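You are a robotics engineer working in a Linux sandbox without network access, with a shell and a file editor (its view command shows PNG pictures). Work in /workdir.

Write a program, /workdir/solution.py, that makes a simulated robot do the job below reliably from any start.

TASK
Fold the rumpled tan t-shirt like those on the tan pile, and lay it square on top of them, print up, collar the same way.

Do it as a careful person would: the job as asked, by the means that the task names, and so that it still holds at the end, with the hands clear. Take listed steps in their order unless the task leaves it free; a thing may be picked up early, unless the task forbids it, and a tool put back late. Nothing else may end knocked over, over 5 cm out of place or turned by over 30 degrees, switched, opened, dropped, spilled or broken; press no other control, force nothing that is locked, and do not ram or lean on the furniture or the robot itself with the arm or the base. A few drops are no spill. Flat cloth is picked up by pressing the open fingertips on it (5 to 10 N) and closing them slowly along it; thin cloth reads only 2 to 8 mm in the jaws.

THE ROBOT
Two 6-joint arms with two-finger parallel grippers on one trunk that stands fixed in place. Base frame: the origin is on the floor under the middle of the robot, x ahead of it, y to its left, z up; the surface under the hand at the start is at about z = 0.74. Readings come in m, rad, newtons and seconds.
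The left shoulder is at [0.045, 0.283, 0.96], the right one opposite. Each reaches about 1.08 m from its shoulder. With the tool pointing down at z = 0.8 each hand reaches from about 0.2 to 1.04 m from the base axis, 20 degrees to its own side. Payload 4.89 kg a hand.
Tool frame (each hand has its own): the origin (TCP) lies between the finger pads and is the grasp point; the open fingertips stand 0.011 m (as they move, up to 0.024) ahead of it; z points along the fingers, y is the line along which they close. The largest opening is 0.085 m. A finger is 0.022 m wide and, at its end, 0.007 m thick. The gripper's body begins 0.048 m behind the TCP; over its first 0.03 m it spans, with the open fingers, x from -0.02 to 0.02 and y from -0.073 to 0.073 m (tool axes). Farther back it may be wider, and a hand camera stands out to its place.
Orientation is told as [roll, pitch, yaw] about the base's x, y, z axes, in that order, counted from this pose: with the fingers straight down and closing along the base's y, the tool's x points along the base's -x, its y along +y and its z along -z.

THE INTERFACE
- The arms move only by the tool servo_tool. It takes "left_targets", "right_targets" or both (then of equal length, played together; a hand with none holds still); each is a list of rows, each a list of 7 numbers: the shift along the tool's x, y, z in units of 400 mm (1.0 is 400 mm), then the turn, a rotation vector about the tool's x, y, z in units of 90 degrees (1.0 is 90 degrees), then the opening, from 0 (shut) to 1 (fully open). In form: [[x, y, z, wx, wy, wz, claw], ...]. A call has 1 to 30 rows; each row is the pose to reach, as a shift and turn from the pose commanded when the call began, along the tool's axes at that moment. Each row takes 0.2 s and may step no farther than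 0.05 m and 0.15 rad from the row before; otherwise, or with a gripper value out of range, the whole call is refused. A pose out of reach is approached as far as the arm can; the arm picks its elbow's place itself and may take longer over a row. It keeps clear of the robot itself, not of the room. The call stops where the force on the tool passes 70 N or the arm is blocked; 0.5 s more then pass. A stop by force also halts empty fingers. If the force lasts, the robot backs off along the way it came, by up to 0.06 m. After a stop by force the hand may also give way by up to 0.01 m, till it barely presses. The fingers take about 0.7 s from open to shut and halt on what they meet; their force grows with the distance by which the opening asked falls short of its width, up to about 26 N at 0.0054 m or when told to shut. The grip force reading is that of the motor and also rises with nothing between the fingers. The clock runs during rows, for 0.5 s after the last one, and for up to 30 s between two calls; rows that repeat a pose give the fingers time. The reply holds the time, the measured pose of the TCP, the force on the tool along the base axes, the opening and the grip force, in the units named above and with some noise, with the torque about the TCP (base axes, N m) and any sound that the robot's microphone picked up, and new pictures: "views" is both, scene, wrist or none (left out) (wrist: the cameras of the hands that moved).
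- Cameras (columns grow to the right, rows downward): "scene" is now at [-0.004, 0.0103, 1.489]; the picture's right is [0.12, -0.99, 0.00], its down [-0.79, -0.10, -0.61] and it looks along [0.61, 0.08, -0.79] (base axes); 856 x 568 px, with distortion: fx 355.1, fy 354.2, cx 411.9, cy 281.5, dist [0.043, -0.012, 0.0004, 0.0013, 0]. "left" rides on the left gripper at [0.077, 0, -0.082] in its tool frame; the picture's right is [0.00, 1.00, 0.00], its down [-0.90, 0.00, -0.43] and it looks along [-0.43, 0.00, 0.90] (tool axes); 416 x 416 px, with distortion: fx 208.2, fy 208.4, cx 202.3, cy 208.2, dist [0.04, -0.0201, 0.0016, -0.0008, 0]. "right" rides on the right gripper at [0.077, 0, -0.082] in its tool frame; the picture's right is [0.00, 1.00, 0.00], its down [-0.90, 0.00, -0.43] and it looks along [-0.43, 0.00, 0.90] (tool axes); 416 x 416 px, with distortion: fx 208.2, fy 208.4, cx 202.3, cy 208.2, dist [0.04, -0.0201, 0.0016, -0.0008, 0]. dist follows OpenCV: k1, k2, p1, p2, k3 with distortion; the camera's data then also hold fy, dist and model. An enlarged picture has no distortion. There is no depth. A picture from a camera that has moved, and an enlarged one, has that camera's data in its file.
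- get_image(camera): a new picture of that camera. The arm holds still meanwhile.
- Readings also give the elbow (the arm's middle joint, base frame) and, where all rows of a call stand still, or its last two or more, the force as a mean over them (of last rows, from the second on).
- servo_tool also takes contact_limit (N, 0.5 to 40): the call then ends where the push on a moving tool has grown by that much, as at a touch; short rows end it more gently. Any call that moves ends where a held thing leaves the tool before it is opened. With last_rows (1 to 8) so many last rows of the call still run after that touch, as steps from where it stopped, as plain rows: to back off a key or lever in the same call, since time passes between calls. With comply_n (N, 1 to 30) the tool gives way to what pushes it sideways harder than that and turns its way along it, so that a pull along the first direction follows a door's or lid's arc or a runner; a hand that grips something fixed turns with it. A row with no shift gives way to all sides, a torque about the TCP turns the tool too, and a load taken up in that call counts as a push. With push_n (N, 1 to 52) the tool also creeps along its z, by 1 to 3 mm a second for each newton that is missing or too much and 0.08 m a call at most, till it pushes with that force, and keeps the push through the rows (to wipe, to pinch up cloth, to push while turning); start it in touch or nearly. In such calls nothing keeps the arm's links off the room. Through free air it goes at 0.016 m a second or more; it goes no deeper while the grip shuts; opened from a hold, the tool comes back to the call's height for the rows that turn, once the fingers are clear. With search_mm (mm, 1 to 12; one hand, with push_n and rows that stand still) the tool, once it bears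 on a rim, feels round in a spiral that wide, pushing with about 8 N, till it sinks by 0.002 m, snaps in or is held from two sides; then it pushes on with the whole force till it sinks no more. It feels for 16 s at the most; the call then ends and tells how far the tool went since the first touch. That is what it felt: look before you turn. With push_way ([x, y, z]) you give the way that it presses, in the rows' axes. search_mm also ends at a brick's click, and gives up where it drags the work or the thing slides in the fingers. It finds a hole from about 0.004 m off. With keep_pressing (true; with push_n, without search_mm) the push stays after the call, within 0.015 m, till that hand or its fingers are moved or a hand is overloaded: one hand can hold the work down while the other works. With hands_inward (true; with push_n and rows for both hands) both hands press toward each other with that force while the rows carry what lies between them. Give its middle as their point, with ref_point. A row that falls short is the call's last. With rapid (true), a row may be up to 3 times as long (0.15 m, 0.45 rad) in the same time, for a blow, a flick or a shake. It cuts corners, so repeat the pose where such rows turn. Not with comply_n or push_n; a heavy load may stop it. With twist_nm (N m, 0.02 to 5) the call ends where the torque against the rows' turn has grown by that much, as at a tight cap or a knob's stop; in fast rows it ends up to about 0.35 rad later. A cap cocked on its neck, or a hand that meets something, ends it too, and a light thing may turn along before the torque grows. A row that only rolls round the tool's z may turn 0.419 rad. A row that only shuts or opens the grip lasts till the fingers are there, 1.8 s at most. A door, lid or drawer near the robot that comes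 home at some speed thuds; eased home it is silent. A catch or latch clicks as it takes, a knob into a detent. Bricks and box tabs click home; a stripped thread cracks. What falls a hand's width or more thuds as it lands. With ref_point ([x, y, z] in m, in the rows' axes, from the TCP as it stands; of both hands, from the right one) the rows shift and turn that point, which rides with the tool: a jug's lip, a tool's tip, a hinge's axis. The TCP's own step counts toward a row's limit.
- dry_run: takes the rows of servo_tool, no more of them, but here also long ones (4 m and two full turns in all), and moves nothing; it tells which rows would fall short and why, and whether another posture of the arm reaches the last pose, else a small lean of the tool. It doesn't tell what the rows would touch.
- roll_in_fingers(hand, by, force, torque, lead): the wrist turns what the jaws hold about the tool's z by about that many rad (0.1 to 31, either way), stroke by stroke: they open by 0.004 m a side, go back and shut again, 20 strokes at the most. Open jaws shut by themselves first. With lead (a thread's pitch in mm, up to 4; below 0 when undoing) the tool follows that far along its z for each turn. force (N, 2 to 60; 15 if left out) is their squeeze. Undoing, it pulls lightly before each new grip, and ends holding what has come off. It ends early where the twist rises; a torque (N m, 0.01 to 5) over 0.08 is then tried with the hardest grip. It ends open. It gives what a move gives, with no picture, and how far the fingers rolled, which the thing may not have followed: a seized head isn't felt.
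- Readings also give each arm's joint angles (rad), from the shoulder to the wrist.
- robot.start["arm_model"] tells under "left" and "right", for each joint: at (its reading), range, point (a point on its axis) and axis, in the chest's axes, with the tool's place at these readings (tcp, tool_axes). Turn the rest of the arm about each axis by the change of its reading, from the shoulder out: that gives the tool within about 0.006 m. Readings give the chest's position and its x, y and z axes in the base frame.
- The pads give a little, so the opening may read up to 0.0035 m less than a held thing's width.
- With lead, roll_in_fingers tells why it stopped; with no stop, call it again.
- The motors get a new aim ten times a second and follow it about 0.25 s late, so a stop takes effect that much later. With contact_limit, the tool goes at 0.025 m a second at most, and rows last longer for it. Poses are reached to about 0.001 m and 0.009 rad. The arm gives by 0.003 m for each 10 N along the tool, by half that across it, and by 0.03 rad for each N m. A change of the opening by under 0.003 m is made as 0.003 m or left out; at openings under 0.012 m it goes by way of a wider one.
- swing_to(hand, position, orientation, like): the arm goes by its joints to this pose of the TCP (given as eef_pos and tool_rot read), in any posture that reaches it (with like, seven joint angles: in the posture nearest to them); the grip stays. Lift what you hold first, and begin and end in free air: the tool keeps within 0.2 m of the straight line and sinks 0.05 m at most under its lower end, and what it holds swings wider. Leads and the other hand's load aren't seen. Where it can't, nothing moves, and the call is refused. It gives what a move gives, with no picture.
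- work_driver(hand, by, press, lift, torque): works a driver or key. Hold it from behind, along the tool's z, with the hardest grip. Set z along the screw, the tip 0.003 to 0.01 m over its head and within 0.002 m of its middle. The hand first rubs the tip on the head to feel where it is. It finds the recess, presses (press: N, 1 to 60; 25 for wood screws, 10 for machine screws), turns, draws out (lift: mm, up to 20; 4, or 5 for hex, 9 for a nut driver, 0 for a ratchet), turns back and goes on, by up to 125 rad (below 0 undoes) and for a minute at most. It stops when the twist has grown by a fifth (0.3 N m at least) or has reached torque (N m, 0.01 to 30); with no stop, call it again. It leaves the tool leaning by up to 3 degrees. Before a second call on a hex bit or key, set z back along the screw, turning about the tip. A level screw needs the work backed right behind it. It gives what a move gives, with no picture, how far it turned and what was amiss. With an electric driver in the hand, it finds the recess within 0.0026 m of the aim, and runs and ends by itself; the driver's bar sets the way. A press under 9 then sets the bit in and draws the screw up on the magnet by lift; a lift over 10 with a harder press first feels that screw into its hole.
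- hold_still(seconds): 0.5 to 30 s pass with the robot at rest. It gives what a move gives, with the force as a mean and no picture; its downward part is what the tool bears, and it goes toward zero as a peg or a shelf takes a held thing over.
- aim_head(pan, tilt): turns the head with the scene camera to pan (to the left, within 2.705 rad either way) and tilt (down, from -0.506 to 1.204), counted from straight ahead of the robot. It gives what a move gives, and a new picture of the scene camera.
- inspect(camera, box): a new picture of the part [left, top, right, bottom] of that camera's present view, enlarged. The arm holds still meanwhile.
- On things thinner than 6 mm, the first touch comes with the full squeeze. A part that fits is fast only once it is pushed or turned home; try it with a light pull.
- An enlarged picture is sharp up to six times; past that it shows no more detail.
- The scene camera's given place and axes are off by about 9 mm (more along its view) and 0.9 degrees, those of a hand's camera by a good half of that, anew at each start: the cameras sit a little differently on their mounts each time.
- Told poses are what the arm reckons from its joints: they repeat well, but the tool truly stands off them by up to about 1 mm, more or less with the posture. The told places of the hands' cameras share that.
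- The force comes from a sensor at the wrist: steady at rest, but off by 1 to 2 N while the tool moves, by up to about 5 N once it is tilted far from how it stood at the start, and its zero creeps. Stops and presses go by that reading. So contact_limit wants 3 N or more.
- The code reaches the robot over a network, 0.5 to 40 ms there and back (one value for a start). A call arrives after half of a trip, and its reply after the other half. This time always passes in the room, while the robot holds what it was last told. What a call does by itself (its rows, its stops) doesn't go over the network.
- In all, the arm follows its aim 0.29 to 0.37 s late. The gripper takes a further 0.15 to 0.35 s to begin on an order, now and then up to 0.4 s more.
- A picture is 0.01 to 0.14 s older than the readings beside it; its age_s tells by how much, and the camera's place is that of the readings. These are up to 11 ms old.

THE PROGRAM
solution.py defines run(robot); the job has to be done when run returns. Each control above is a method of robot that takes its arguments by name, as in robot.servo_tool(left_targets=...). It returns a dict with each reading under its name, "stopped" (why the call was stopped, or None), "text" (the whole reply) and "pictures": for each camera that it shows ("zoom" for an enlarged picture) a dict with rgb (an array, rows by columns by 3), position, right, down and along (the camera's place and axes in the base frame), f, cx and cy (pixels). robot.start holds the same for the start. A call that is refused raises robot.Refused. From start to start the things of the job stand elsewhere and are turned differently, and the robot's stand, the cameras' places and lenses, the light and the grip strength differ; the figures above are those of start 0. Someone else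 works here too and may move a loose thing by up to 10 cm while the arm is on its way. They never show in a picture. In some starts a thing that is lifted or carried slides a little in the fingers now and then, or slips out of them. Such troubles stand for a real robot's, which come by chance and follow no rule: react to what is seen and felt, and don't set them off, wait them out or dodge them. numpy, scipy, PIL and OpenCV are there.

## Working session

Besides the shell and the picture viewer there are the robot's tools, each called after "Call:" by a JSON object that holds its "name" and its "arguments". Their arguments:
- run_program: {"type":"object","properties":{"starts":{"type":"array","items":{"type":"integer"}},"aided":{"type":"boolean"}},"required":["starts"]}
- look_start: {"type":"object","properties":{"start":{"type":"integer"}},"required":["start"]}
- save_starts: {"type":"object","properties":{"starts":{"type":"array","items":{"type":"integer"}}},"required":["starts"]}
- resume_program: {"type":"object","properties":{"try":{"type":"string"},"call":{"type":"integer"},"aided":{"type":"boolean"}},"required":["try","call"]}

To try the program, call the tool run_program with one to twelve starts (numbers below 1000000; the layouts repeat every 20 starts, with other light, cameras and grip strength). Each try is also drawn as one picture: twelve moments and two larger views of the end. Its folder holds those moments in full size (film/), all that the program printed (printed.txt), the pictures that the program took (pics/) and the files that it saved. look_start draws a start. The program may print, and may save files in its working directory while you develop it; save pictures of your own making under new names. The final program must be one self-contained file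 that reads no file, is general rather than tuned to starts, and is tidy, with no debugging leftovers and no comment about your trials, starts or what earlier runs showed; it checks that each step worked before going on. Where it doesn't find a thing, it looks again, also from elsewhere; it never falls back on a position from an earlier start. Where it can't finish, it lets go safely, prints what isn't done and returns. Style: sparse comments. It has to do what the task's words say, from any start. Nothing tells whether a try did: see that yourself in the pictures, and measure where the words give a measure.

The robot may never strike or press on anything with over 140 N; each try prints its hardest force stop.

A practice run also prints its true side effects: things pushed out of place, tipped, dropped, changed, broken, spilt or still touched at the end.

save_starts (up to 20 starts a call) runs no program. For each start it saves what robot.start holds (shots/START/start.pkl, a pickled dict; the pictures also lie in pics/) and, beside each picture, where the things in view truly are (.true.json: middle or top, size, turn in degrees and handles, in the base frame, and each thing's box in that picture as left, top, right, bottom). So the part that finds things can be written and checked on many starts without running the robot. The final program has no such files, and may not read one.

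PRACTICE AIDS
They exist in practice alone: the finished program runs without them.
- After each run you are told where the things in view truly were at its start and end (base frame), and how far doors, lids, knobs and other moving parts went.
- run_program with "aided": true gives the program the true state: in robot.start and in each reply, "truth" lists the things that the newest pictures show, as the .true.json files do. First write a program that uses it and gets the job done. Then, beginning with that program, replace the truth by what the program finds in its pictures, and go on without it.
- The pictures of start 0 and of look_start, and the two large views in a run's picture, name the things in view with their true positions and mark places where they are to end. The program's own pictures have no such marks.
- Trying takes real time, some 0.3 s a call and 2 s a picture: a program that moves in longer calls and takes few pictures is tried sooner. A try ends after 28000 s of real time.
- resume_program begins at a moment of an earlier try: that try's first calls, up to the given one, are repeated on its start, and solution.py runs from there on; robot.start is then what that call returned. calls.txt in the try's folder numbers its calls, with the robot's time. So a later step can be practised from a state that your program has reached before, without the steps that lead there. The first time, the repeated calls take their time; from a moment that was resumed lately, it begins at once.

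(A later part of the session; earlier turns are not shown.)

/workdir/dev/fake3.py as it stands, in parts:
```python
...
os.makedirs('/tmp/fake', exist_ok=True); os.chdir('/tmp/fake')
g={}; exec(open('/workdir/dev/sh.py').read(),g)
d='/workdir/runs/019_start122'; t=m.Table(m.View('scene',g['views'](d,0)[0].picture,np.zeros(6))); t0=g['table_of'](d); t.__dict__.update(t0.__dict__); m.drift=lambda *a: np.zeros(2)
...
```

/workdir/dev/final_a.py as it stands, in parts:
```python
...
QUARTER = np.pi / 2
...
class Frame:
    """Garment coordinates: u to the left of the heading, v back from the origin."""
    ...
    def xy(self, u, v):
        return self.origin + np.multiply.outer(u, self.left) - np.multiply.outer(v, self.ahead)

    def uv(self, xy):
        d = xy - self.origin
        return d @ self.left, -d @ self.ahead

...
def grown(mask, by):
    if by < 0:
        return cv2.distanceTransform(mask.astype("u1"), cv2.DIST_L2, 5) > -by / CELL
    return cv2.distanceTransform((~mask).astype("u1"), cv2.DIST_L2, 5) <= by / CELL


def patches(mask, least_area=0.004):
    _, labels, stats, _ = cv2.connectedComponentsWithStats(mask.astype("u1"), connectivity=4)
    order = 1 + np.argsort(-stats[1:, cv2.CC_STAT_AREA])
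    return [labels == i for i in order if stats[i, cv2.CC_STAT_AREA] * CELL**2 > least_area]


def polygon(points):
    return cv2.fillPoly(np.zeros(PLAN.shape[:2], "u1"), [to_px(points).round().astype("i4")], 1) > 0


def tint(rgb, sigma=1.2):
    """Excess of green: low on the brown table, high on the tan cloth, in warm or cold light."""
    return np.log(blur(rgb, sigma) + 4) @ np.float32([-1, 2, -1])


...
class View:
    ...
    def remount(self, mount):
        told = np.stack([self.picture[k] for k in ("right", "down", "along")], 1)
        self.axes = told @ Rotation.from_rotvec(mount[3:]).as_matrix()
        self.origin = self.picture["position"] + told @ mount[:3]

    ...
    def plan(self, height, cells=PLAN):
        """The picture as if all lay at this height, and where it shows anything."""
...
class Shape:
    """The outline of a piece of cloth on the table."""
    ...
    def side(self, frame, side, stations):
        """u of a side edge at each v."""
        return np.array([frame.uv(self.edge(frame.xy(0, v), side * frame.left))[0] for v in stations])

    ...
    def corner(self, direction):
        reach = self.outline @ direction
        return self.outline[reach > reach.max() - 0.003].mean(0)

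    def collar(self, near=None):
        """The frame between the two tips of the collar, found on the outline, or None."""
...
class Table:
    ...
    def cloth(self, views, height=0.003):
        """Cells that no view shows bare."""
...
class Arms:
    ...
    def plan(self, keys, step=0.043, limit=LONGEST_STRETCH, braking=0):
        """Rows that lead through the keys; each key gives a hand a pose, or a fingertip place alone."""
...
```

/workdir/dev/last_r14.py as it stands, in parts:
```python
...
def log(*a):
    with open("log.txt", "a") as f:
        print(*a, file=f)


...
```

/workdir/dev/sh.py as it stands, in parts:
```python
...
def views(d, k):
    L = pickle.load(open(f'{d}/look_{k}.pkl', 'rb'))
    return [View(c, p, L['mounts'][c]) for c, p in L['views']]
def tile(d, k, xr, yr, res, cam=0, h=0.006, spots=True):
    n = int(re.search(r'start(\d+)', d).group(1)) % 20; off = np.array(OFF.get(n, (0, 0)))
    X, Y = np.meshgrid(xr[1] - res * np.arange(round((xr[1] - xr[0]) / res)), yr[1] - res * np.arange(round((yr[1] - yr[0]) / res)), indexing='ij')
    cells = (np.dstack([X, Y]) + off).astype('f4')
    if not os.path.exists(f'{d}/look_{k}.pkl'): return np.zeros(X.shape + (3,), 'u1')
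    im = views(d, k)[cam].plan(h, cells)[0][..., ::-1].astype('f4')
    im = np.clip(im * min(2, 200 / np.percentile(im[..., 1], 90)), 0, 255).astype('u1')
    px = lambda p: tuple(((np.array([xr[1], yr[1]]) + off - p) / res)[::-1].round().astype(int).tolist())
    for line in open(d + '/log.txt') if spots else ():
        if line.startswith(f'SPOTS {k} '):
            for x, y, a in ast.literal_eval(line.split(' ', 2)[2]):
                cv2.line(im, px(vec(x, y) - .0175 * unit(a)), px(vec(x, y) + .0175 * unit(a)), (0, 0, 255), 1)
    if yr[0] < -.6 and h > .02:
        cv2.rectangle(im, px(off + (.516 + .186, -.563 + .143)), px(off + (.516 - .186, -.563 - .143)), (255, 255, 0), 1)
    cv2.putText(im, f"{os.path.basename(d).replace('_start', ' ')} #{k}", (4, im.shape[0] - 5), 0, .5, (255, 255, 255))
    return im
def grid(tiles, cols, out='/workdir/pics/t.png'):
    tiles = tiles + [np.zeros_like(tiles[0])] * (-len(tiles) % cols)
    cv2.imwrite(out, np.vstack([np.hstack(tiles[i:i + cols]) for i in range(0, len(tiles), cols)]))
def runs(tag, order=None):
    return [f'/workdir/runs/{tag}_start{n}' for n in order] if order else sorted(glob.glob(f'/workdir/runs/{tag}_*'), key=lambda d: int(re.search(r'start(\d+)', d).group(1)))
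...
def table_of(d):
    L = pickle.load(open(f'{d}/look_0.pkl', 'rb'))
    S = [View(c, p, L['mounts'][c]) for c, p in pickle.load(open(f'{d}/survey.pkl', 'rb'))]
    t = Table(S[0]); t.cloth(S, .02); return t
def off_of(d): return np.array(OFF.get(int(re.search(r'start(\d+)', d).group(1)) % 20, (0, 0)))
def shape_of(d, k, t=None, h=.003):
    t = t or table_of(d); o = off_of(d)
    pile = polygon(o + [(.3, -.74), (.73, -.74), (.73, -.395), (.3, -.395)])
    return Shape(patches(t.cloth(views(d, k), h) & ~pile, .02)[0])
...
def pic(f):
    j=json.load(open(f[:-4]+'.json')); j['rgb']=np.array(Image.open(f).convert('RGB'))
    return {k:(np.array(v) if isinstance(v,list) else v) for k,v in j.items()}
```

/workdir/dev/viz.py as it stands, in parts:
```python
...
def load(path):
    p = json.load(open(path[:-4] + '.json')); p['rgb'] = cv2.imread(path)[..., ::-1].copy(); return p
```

Call:
{"name": "run_program", "arguments": {"starts": [200,201,202,203,204,206,207,208,209,210,211,212]}}

```text
start 200: the program ran to its end; ended at 211 s after 83 calls; force stops 0; side effects: none; picture: runs/029_start200/film.png
truly, at the start (base frame, m): tan t-shirt middle [0.564, 0.019, 0.751], its own corners (two of the hem, then the upper outer ends) [[0.628, -0.031, 0.764], [0.432, 0.141, 0.764], [0.579, -0.287, 0.741], [0.553, 0.323, 0.741]], the middle of its top edge [0.775, 0.041, 0.742], 46% lying open; folded tan t-shirt middle [0.516, -0.563, 0.769], turned -89.0 degrees; folded tan t-shirt middle [0.522, -0.558, 0.749], turned -91.0 degrees; stew carton middle [0.624, 0.659, 0.809], turned -91.0 degrees
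truly, at the end (base frame, m): tan t-shirt middle [0.488, -0.568, 0.794], its own corners (two of the hem, then the upper outer ends) [[0.624, -0.523, 0.783], [0.608, -0.584, 0.789], [0.445, -0.603, 0.785], [0.515, -0.592, 0.805]], the middle of its top edge [0.674, -0.556, 0.781], 27% lying open; folded tan t-shirt middle [0.516, -0.563, 0.769], turned -89.0 degrees; folded tan t-shirt middle [0.522, -0.558, 0.749], turned -91.0 degrees

start 201: the program ran to its end; ended at 214 s after 81 calls; force stops 0; side effects: none; picture: runs/029_start201/film.png
truly, at the start (base frame, m): tan t-shirt middle [0.557, 0.055, 0.751], its own corners (two of the hem, then the upper outer ends) [[0.625, 0.011, 0.764], [0.414, 0.164, 0.764], [0.6, -0.248, 0.741], [0.518, 0.357, 0.741]], the middle of its top edge [0.765, 0.098, 0.742], 46% lying open; folded tan t-shirt middle [0.516, -0.563, 0.769], turned -89.0 degrees; folded tan t-shirt middle [0.522, -0.558, 0.749], turned -91.0 degrees
truly, at the end (base frame, m): tan t-shirt middle [0.488, -0.568, 0.794], its own corners (two of the hem, then the upper outer ends) [[0.628, -0.521, 0.788], [0.626, -0.619, 0.789], [0.45, -0.627, 0.791], [0.501, -0.575, 0.788]], the middle of its top edge [0.67, -0.553, 0.781], 29% lying open; folded tan t-shirt middle [0.516, -0.563, 0.769], turned -89.0 degrees; folded tan t-shirt middle [0.522, -0.558, 0.749], turned -91.0 degrees

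start 202: the program ran to its end; ended at 210 s after 79 calls; force stops 0; side effects: none; picture: runs/029_start202/film.png
truly, at the start (base frame, m): tan t-shirt middle [0.482, 0.017, 0.751], its own corners (two of the hem, then the upper outer ends) [[0.555, -0.017, 0.764], [0.324, 0.105, 0.764], [0.567, -0.277, 0.741], [0.401, 0.311, 0.741]], the middle of its top edge [0.682, 0.088, 0.742], 46% lying open; folded tan t-shirt middle [0.516, -0.563, 0.769], turned -89.0 degrees; folded tan t-shirt middle [0.522, -0.558, 0.749], turned -91.0 degrees
truly, at the end (base frame, m): tan t-shirt middle [0.487, -0.557, 0.794], its own corners (two of the hem, then the upper outer ends) [[0.631, -0.524, 0.781], [0.608, -0.599, 0.788], [0.454, -0.59, 0.784], [0.498, -0.564, 0.784]], the middle of its top edge [0.675, -0.551, 0.781], 28% lying open; folded tan t-shirt middle [0.516, -0.563, 0.769], turned -89.0 degrees; folded tan t-shirt middle [0.522, -0.558, 0.749], turned -91.0 degrees

start 203: the program ran to its end; ended at 213 s after 82 calls; force stops 0; side effects: none; picture: runs/029_start203/film.png
truly, at the start (base frame, m): tan t-shirt middle [0.474, -0.05, 0.751], its own corners (two of the hem, then the upper outer ends) [[0.545, -0.09, 0.764], [0.324, 0.049, 0.764], [0.537, -0.35, 0.741], [0.415, 0.248, 0.741]], the middle of its top edge [0.679, 0.005, 0.742], 46% lying open; folded tan t-shirt middle [0.516, -0.563, 0.769], turned -89.0 degrees; folded tan t-shirt middle [0.522, -0.558, 0.749], turned -91.0 degrees
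truly, at the end (base frame, m): tan t-shirt middle [0.495, -0.566, 0.794], its own corners (two of the hem, then the upper outer ends) [[0.635, -0.518, 0.789], [0.632, -0.604, 0.789], [0.481, -0.578, 0.79], [0.532, -0.591, 0.803]], the middle of its top edge [0.679, -0.557, 0.781], 29% lying open; folded tan t-shirt middle [0.516, -0.563, 0.769], turned -89.0 degrees; folded tan t-shirt middle [0.522, -0.558, 0.749], turned -91.0 degrees

start 204: the program ran to its end; ended at 211 s after 83 calls; force stops 0; side effects: none; picture: runs/029_start204/film.png
truly, at the start (base frame, m): tan t-shirt middle [0.53, -0.01, 0.751], its own corners (two of the hem, then the upper outer ends) [[0.602, -0.046, 0.764], [0.375, 0.082, 0.763], [0.607, -0.306, 0.741], [0.456, 0.285, 0.741]], the middle of its top edge [0.732, 0.056, 0.742], 46% lying open; folded tan t-shirt middle [0.516, -0.563, 0.769], turned -89.0 degrees; folded tan t-shirt middle [0.522, -0.558, 0.749], turned -91.0 degrees
truly, at the end (base frame, m): tan t-shirt middle [0.492, -0.568, 0.793], its own corners (two of the hem, then the upper outer ends) [[0.613, -0.537, 0.782], [0.609, -0.602, 0.791], [0.451, -0.634, 0.797], [0.564, -0.604, 0.797]], the middle of its top edge [0.674, -0.558, 0.781], 27% lying open; folded tan t-shirt middle [0.516, -0.563, 0.769], turned -89.0 degrees; folded tan t-shirt middle [0.522, -0.558, 0.749], turned -91.0 degrees

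start 206: the program ran to its end; ended at 215 s after 83 calls; force stops 0; side effects: none; picture: runs/029_start206/film.png
truly, at the start (base frame, m): tan t-shirt middle [0.545, -0.041, 0.751], its own corners (two of the hem, then the upper outer ends) [[0.621, -0.069, 0.764], [0.381, 0.031, 0.763], [0.657, -0.326, 0.741], [0.437, 0.243, 0.741]], the middle of its top edge [0.738, 0.047, 0.742], 46% lying open; folded tan t-shirt middle [0.566, -0.563, 0.769], turned -89.0 degrees; folded tan t-shirt middle [0.572, -0.558, 0.749], turned -91.0 degrees; stew carton middle [0.674, 0.659, 0.809], turned -91.0 degrees
truly, at the end (base frame, m): tan t-shirt middle [0.538, -0.561, 0.794], its own corners (two of the hem, then the upper outer ends) [[0.675, -0.522, 0.781], [0.662, -0.596, 0.791], [0.516, -0.61, 0.794], [0.55, -0.573, 0.784]], the middle of its top edge [0.721, -0.562, 0.781], 27% lying open; folded tan t-shirt middle [0.566, -0.563, 0.769], turned -89.0 degrees; folded tan t-shirt middle [0.572, -0.558, 0.749], turned -91.0 degrees

start 207: the program ran to its end; ended at 226 s after 92 calls; force stops 0; side effects: none; picture: runs/029_start207/film.png
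truly, at the start (base frame, m): tan t-shirt middle [0.661, 0.041, 0.751], its own corners (two of the hem, then the upper outer ends) [[0.722, -0.012, 0.764], [0.535, 0.17, 0.764], [0.66, -0.265, 0.741], [0.665, 0.345, 0.741]], the middle of its top edge [0.873, 0.053, 0.742], 46% lying open; folded tan t-shirt middle [0.616, -0.563, 0.769], turned -89.0 degrees; folded tan t-shirt middle [0.622, -0.558, 0.749], turned -91.0 degrees
truly, at the end (base frame, m): tan t-shirt middle [0.592, -0.563, 0.792], its own corners (two of the hem, then the upper outer ends) [[0.73, -0.532, 0.785], [0.726, -0.606, 0.791], [0.575, -0.623, 0.788], [0.62, -0.563, 0.784]], the middle of its top edge [0.778, -0.554, 0.781], 29% lying open; folded tan t-shirt middle [0.616, -0.563, 0.769], turned -89.0 degrees; folded tan t-shirt middle [0.622, -0.558, 0.749], turned -91.0 degrees

start 208: the program ran to its end; ended at 209 s after 81 calls; force stops 0; side effects: none; picture: runs/029_start208/film.png
truly, at the start (base frame, m): tan t-shirt middle [0.534, 0.013, 0.751], its own corners (two of the hem, then the upper outer ends) [[0.609, -0.017, 0.764], [0.373, 0.092, 0.763], [0.636, -0.277, 0.741], [0.437, 0.301, 0.741]], the middle of its top edge [0.73, 0.094, 0.742], 46% lying open; folded tan t-shirt middle [0.516, -0.563, 0.769], turned -89.0 degrees; folded tan t-shirt middle [0.522, -0.558, 0.749], turned -91.0 degrees
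truly, at the end (base frame, m): tan t-shirt middle [0.493, -0.565, 0.794], its own corners (two of the hem, then the upper outer ends) [[0.623, -0.525, 0.783], [0.626, -0.612, 0.797], [0.466, -0.574, 0.784], [0.545, -0.56, 0.785]], the middle of its top edge [0.675, -0.559, 0.781], 28% lying open; folded tan t-shirt middle [0.516, -0.563, 0.769], turned -89.0 degrees; folded tan t-shirt middle [0.522, -0.558, 0.749], turned -91.0 degrees

start 209: the program ran to its end; ended at 204 s after 81 calls; force stops 0; side effects: none; picture: runs/029_start209/film.png
truly, at the start (base frame, m): tan t-shirt middle [0.613, -0.06, 0.751], its own corners (two of the hem, then the upper outer ends) [[0.68, -0.107, 0.764], [0.475, 0.054, 0.764], [0.644, -0.365, 0.741], [0.586, 0.243, 0.741]], the middle of its top edge [0.823, -0.027, 0.742], 46% lying open; folded tan t-shirt middle [0.566, -0.613, 0.769], turned -89.0 degrees; folded tan t-shirt middle [0.572, -0.608, 0.749], turned -91.0 degrees; stew carton middle [0.674, 0.609, 0.809], turned -91.0 degrees
truly, at the end (base frame, m): tan t-shirt middle [0.537, -0.613, 0.793], its own corners (two of the hem, then the upper outer ends) [[0.665, -0.596, 0.783], [0.679, -0.676, 0.792], [0.521, -0.619, 0.784], [0.59, -0.654, 0.806]], the middle of its top edge [0.72, -0.613, 0.781], 28% lying open; folded tan t-shirt middle [0.566, -0.613, 0.769], turned -89.0 degrees; folded tan t-shirt middle [0.572, -0.608, 0.749], turned -91.0 degrees

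start 210: the program ran to its end; ended at 239 s after 92 calls; force stops 0; side effects: none; picture: runs/029_start210/film.png
truly, at the start (base frame, m): tan t-shirt middle [0.551, 0.04, 0.751], its own corners (two of the hem, then the upper outer ends) [[0.627, 0.01, 0.764], [0.389, 0.117, 0.763], [0.655, -0.249, 0.741], [0.452, 0.327, 0.741]], the middle of its top edge [0.747, 0.123, 0.742], 46% lying open; folded tan t-shirt middle [0.516, -0.513, 0.769], turned -89.0 degrees; folded tan t-shirt middle [0.522, -0.508, 0.749], turned -91.0 degrees
truly, at the end (base frame, m): tan t-shirt middle [0.492, -0.52, 0.793], its own corners (two of the hem, then the upper outer ends) [[0.636, -0.5, 0.797], [0.629, -0.551, 0.798], [0.448, -0.542, 0.785], [0.535, -0.561, 0.803]], the middle of its top edge [0.676, -0.522, 0.781], 27% lying open; folded tan t-shirt middle [0.516, -0.513, 0.769], turned -89.0 degrees; folded tan t-shirt middle [0.522, -0.508, 0.749], turned -91.0 degrees

start 211: the program ran to its end; ended at 195 s after 76 calls; force stops 0; side effects: none; picture: runs/029_start211/film.png
truly, at the start (base frame, m): tan t-shirt middle [0.544, -0.002, 0.751], its own corners (two of the hem, then the upper outer ends) [[0.619, -0.032, 0.764], [0.383, 0.077, 0.763], [0.645, -0.291, 0.741], [0.447, 0.286, 0.741]], the middle of its top edge [0.74, 0.079, 0.742], 46% lying open; folded tan t-shirt middle [0.516, -0.613, 0.769], turned -89.0 degrees; folded tan t-shirt middle [0.522, -0.608, 0.749], turned -91.0 degrees
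truly, at the end (base frame, m): tan t-shirt middle [0.49, -0.609, 0.792], its own corners (two of the hem, then the upper outer ends) [[0.627, -0.566, 0.781], [0.614, -0.671, 0.792], [0.458, -0.678, 0.795], [0.546, -0.624, 0.785]], the middle of its top edge [0.679, -0.608, 0.781], 30% lying open; folded tan t-shirt middle [0.516, -0.612, 0.769], turned -89.0 degrees; folded tan t-shirt middle [0.522, -0.608, 0.749], turned -91.0 degrees

start 212: the program ran to its end; ended at 234 s after 91 calls; force stops 0; side effects: none; picture: runs/029_start212/film.png
truly, at the start (base frame, m): tan t-shirt middle [0.656, 0.123, 0.751], its own corners (two of the hem, then the upper outer ends) [[0.728, 0.087, 0.764], [0.501, 0.216, 0.763], [0.732, -0.173, 0.741], [0.584, 0.419, 0.741]], the middle of its top edge [0.858, 0.188, 0.742], 46% lying open
truly, at the end (base frame, m): tan t-shirt middle [0.594, -0.469, 0.793], its own corners (two of the hem, then the upper outer ends) [[0.745, -0.435, 0.785], [0.731, -0.5, 0.789], [0.549, -0.512, 0.787], [0.66, -0.512, 0.803]], the middle of its top edge [0.772, -0.456, 0.781], 27% lying open; folded tan t-shirt middle [0.616, -0.463, 0.769], turned -89.0 degrees; folded tan t-shirt middle [0.622, -0.458, 0.749], turned -91.0 degrees
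```

```bash
cd /workdir; cat > dev/judge.py <<'F'
import sys
exec(open('/workdir/dev/sh.py').read())
T=[]; res=.001
for d in runs(sys.argv[1]):
    off=off_of(d); fs=sorted(glob.glob(d+'/pics/*_right.png')); P=[pic(f) for f in fs]
    over=[p for p in P if np.linalg.norm(p['position'][:2]-off-(.516,-.563))<.09 and p['position'][2]>1.2]
    X,Y=np.meshgrid(.73-res*np.arange(440),-.375-res*np.arange(370),indexing='ij'); cells=(np.dstack([X,Y])+off).astype('f4')
    def sil(p,h):
        im=View('right',p,np.zeros(6)).plan(h,cells)[0]; t=tint(im); lo=np.median(t[5:25,60:300]); hi=np.median(t[330:370,100:270])
        m=(t>(lo+hi)/2)|(im.min(-1)>215); m[:,350:]=False; m[415:]=False
        m=cv2.morphologyEx(ndimage.binary_fill_holes(m).astype('u1'),cv2.MORPH_OPEN,np.ones((5,5),'u1'))
        n,l,s,_=cv2.connectedComponentsWithStats(m); return im,(l==l[220,185])
    a,ma=sil(over[0],.033); b,mb=sil(over[-1],.047)
    out=cv2.distanceTransform((~ma).astype('u1'),cv2.DIST_L2,5)[mb].max()
    w=lambda m:(np.median(m[120:380].sum(1)),m.any(1).sum())
    print(d[-8:],'beyond pile %.0f mm'%out,'pile',w(ma),'now',w(mb))
    im=b[...,::-1].astype('f4'); im=np.clip(im*min(2,200/np.percentile(im[...,1],90)),0,255).astype('u1').copy()
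    cv2.drawContours(im,cv2.findContours(ma.astype('u1'),cv2.RETR_EXTERNAL,cv2.CHAIN_APPROX_NONE)[0],-1,(255,255,0),1)
    cv2.putText(im,d.split('start')[-1],(4,16),0,.6,(255,255,255)); T.append(im)
grid(T,4)
F
python dev/judge.py 029 | sed 's/np.float64//g;s/np.int64//g'; cat runs/029_*/printed.txt | head
```

```text
start200 beyond pile 16 mm pile ((278.0), (360)) now ((290.0), (372))
start201 beyond pile 23 mm pile ((276.0), (363)) now ((302.0), (379))
start202 beyond pile 26 mm pile ((274.0), (361)) now ((298.5), (370))
start203 beyond pile 23 mm pile ((281.0), (366)) now ((307.0), (377))
start204 beyond pile 14 mm pile ((273.0), (357)) now ((286.0), (362))
start206 beyond pile 20 mm pile ((281.0), (367)) now ((300.0), (376))
start207 beyond pile 23 mm pile ((277.0), (364)) now ((302.0), (374))
start208 beyond pile 18 mm pile ((271.0), (351)) now ((292.0), (354))
start209 beyond pile 21 mm pile ((276.0), (360)) now ((293.0), (366))
start210 beyond pile 15 mm pile ((277.0), (361)) now ((287.5), (369))
start211 beyond pile 29 mm pile ((280.0), (367)) now ((313.0), (387))
start212 beyond pile 14 mm pile ((270.0), (354)) now ((281.0), (354))
```

View /workdir/pics/t.png

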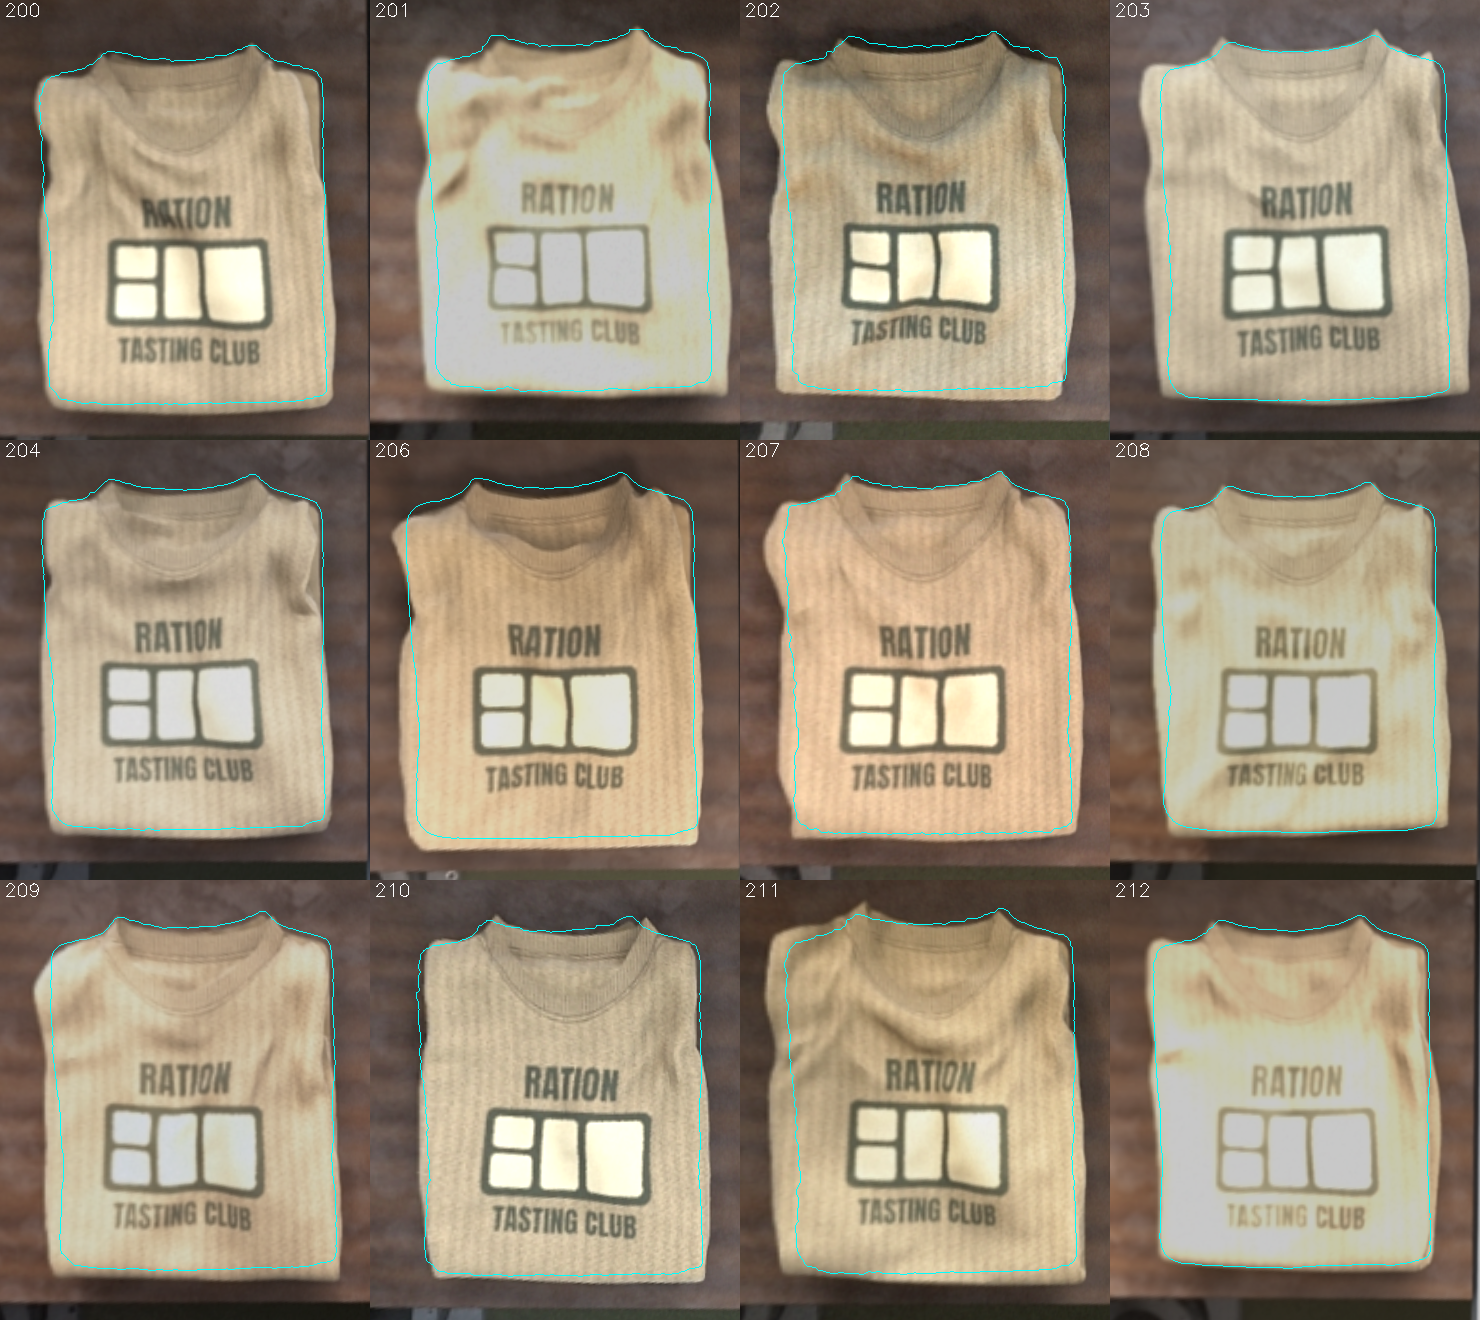

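```bash
cd /workdir; cat > /tmp/w.py <<'F'
exec(open('/workdir/dev/sh.py').read())
AB=np.arange(0.1,0.63,0.04); R=[]
for tag in ('019','023','025','027'):
    for d in runs(tag):
        L=open(d+'/log.txt').read()
        if 'TROUBLE' in L or not os.path.exists(d+'/look_end.pkl'): continue
        t=table_of(d); off=off_of(d)
        s2=shape_of(d,2,t); c=s2.collar(Frame(off+(.512,-.377),-QUARTER)); f=Frame(c.origin,-QUARTER)
        near=s2.side(f,-1,AB); tip=f.uv(s2.corner(f.left+.3*f.ahead))[0]
        s3=shape_of(d,3,t); c=s3.collar(f) or f; f=Frame(c.origin,-QUARTER); l,r=s3.side(f,1,AB),s3.side(f,-1,AB); w=l-r
        s4=shape_of(d,4,t,.01); g=Frame(f.xy(0,.74),QUARTER); g=s4.collar(g) or g; g.heading=QUARTER; st=np.arange(.08,.33,.03); w4=s4.side(g,1,st)-s4.side(g,-1,st)
        v=views(d,'end')[1]; t.levels.pop('right',None); t.cloth(views(d,'end')[1:2],.047)
        m=patches(grown(t.cloth([v],.047),-.03)&polygon(off+[(.3,-.74),(.73,-.74),(.73,-.38),(.3,-.38)]))[0]; s5=Shape(grown(m,.03)); e=Frame(off+(.70,-.563),0); l5,r5=s5.side(e,1,st),s5.side(e,-1,st); w5=l5-r5
        R.append([near[0],near[-1],w[:4].mean(),w[5:9].mean(),w[-4:].mean(),l[:4].mean(),r[:4].mean(),w4[:3].mean(),w4[-3:].mean(),w5[:3].mean(),w5[3:6].mean(),w5[-3:].mean(),l5.mean(),r5.mean()])
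R=np.array(R)*1000; np.set_printoptions(precision=0,suppress=True,linewidth=170)
print('near0 nearN | strip top mid hem, left right | packet top fold | end top mid fold, left right',len(R)); print(R.mean(0)); print(R.std(0)); print(R.min(0)); print(R.max(0))
print(np.corrcoef(R[:,[2,3,4,7,8,10,11]].T)[-2:].round(2)*100)
F
python /tmp/w.py 2>&1 | tail -8
```

```text
near0 nearN | strip top mid hem, left right | packet top fold | end top mid fold, left right 25
[-128. -128.  256.  261.  263.  127. -128.  279.  276.  284.  288.  290.  148. -139.]
[3. 6. 5. 5. 5. 4. 3. 5. 5. 7. 7. 7. 6. 4.]
[-136. -141.  248.  255.  250.  121. -136.  269.  267.  273.  278.  279.  140. -149.]
[-122. -111.  270.  276.  274.  134. -124.  288.  288.  301.  300.  303.  162. -132.]
[[ 39.  30.  41.  46.  54. 100.  90.]
 [ 37.  15.  24.  47.  54.  90. 100.]]
```

```bash
cd /workdir; sed -e "s/^for d in runs(sys.argv\[1\]):/for d in [d for t in sys.argv[1:] for d in runs(t) if not os.path.exists(d+'\/log.txt') or 'TROUBLE' not in open(d+'\/log.txt').read()]:/" -e "s/^grid(T,4)//" -e "s/print(d\[-8:\].*/print(d[-12:],round(out),w(ma)[0],w(mb)[0],w(mb)[0]-w(ma)[0],w(mb)[1]-w(ma)[1])/" dev/judge.py > /tmp/j.py; python /tmp/j.py 019 023 025 027 | awk '{printf "%s %s/%s/%s+%s  ", $1,$2,$3,$5,$6; s+=$5; n++; if(n%4==0) print ""} END{print "\nmean",s/n}'
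python - <<'F'
import json,glob
for f in sorted(glob.glob('/workdir/shots/0/pics/*.true.json'))[:3]:
    for t in json.load(open(f))['things']:
        if 'folded' in t['name']: print(f[-22:],t)
F
```

```text
019_start120 16/280.0/13.0+8  019_start121 17/282.0/19.0+1  019_start123 24/272.0/24.0+3  019_start125 26/274.0/22.0+13  
019_start127 27/271.0/25.5+17  019_start129 37/283.0/28.0+11  019_start130 20/277.0/21.0+14  019_start131 22/275.0/11.0+8  
019_start132 18/278.0/26.0+5  019_start134 20/272.0/22.0+-1  019_start138 17/280.0/20.0+3  023_start122 19/271.0/9.0+7  
023_start126 14/275.0/14.0+11  023_start139 16/276.0/10.0+7  023_start145 25/284.0/8.0+8  023_start147 18/279.0/14.0+11  
023_start149 23/270.0/21.0+8  023_start165 22/271.0/12.0+11  023_start169 27/274.0/24.0+14  /025_start47 17/276.0/5.0+12  
/025_start49 30/277.0/23.0+16  025_start119 19/278.0/10.0+8  025_start185 16/276.0/8.0+11  027_start189 19/280.0/12.0+7  
027_start205 20/276.0/15.0+13  
mean 16.66
ics/000_left.true.json {'name': 'folded tan t-shirt', 'centre': [0.516, -0.563, 0.769], 'size': [0.286, 0.372, 0.02], 'yaw': -89.0, 'tilt': 0, 'foot_top_z': [0.76, 0.779]}
ics/000_left.true.json {'name': 'folded tan t-shirt', 'centre': [0.522, -0.558, 0.749], 'size': [0.286, 0.372, 0.02], 'yaw': -91.0, 'tilt': 0, 'foot_top_z': [0.736, 0.762]}
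cs/000_right.true.json {'name': 'folded tan t-shirt', 'centre': [0.516, -0.563, 0.769], 'size': [0.286, 0.372, 0.02], 'yaw': -89.0, 'tilt': 0, 'foot_top_z': [0.76, 0.779], 'box': [-19, -12, 108, 161]}
cs/000_right.true.json {'name': 'folded tan t-shirt', 'centre': [0.522, -0.558, 0.749], 'size': [0.286, 0.372, 0.02], 'yaw': -91.0, 'tilt': 0, 'foot_top_z': [0.736, 0.762], 'box': [75, -12, 113, 156]}
cs/000_scene.true.json {'name': 'folded tan t-shirt', 'centre': [0.516, -0.563, 0.769], 'size': [0.286, 0.372, 0.02], 'yaw': -89.0, 'tilt': 0, 'foot_top_z': [0.76, 0.779], 'box': [614, 262, 759, 399]}
cs/000_scene.true.json {'name': 'folded tan t-shirt', 'centre': [0.522, -0.558, 0.749], 'size': [0.286, 0.372, 0.02], 'yaw': -91.0, 'tilt': 0, 'foot_top_z': [0.736, 0.762], 'box': [611, 271, 708, 405]}
```

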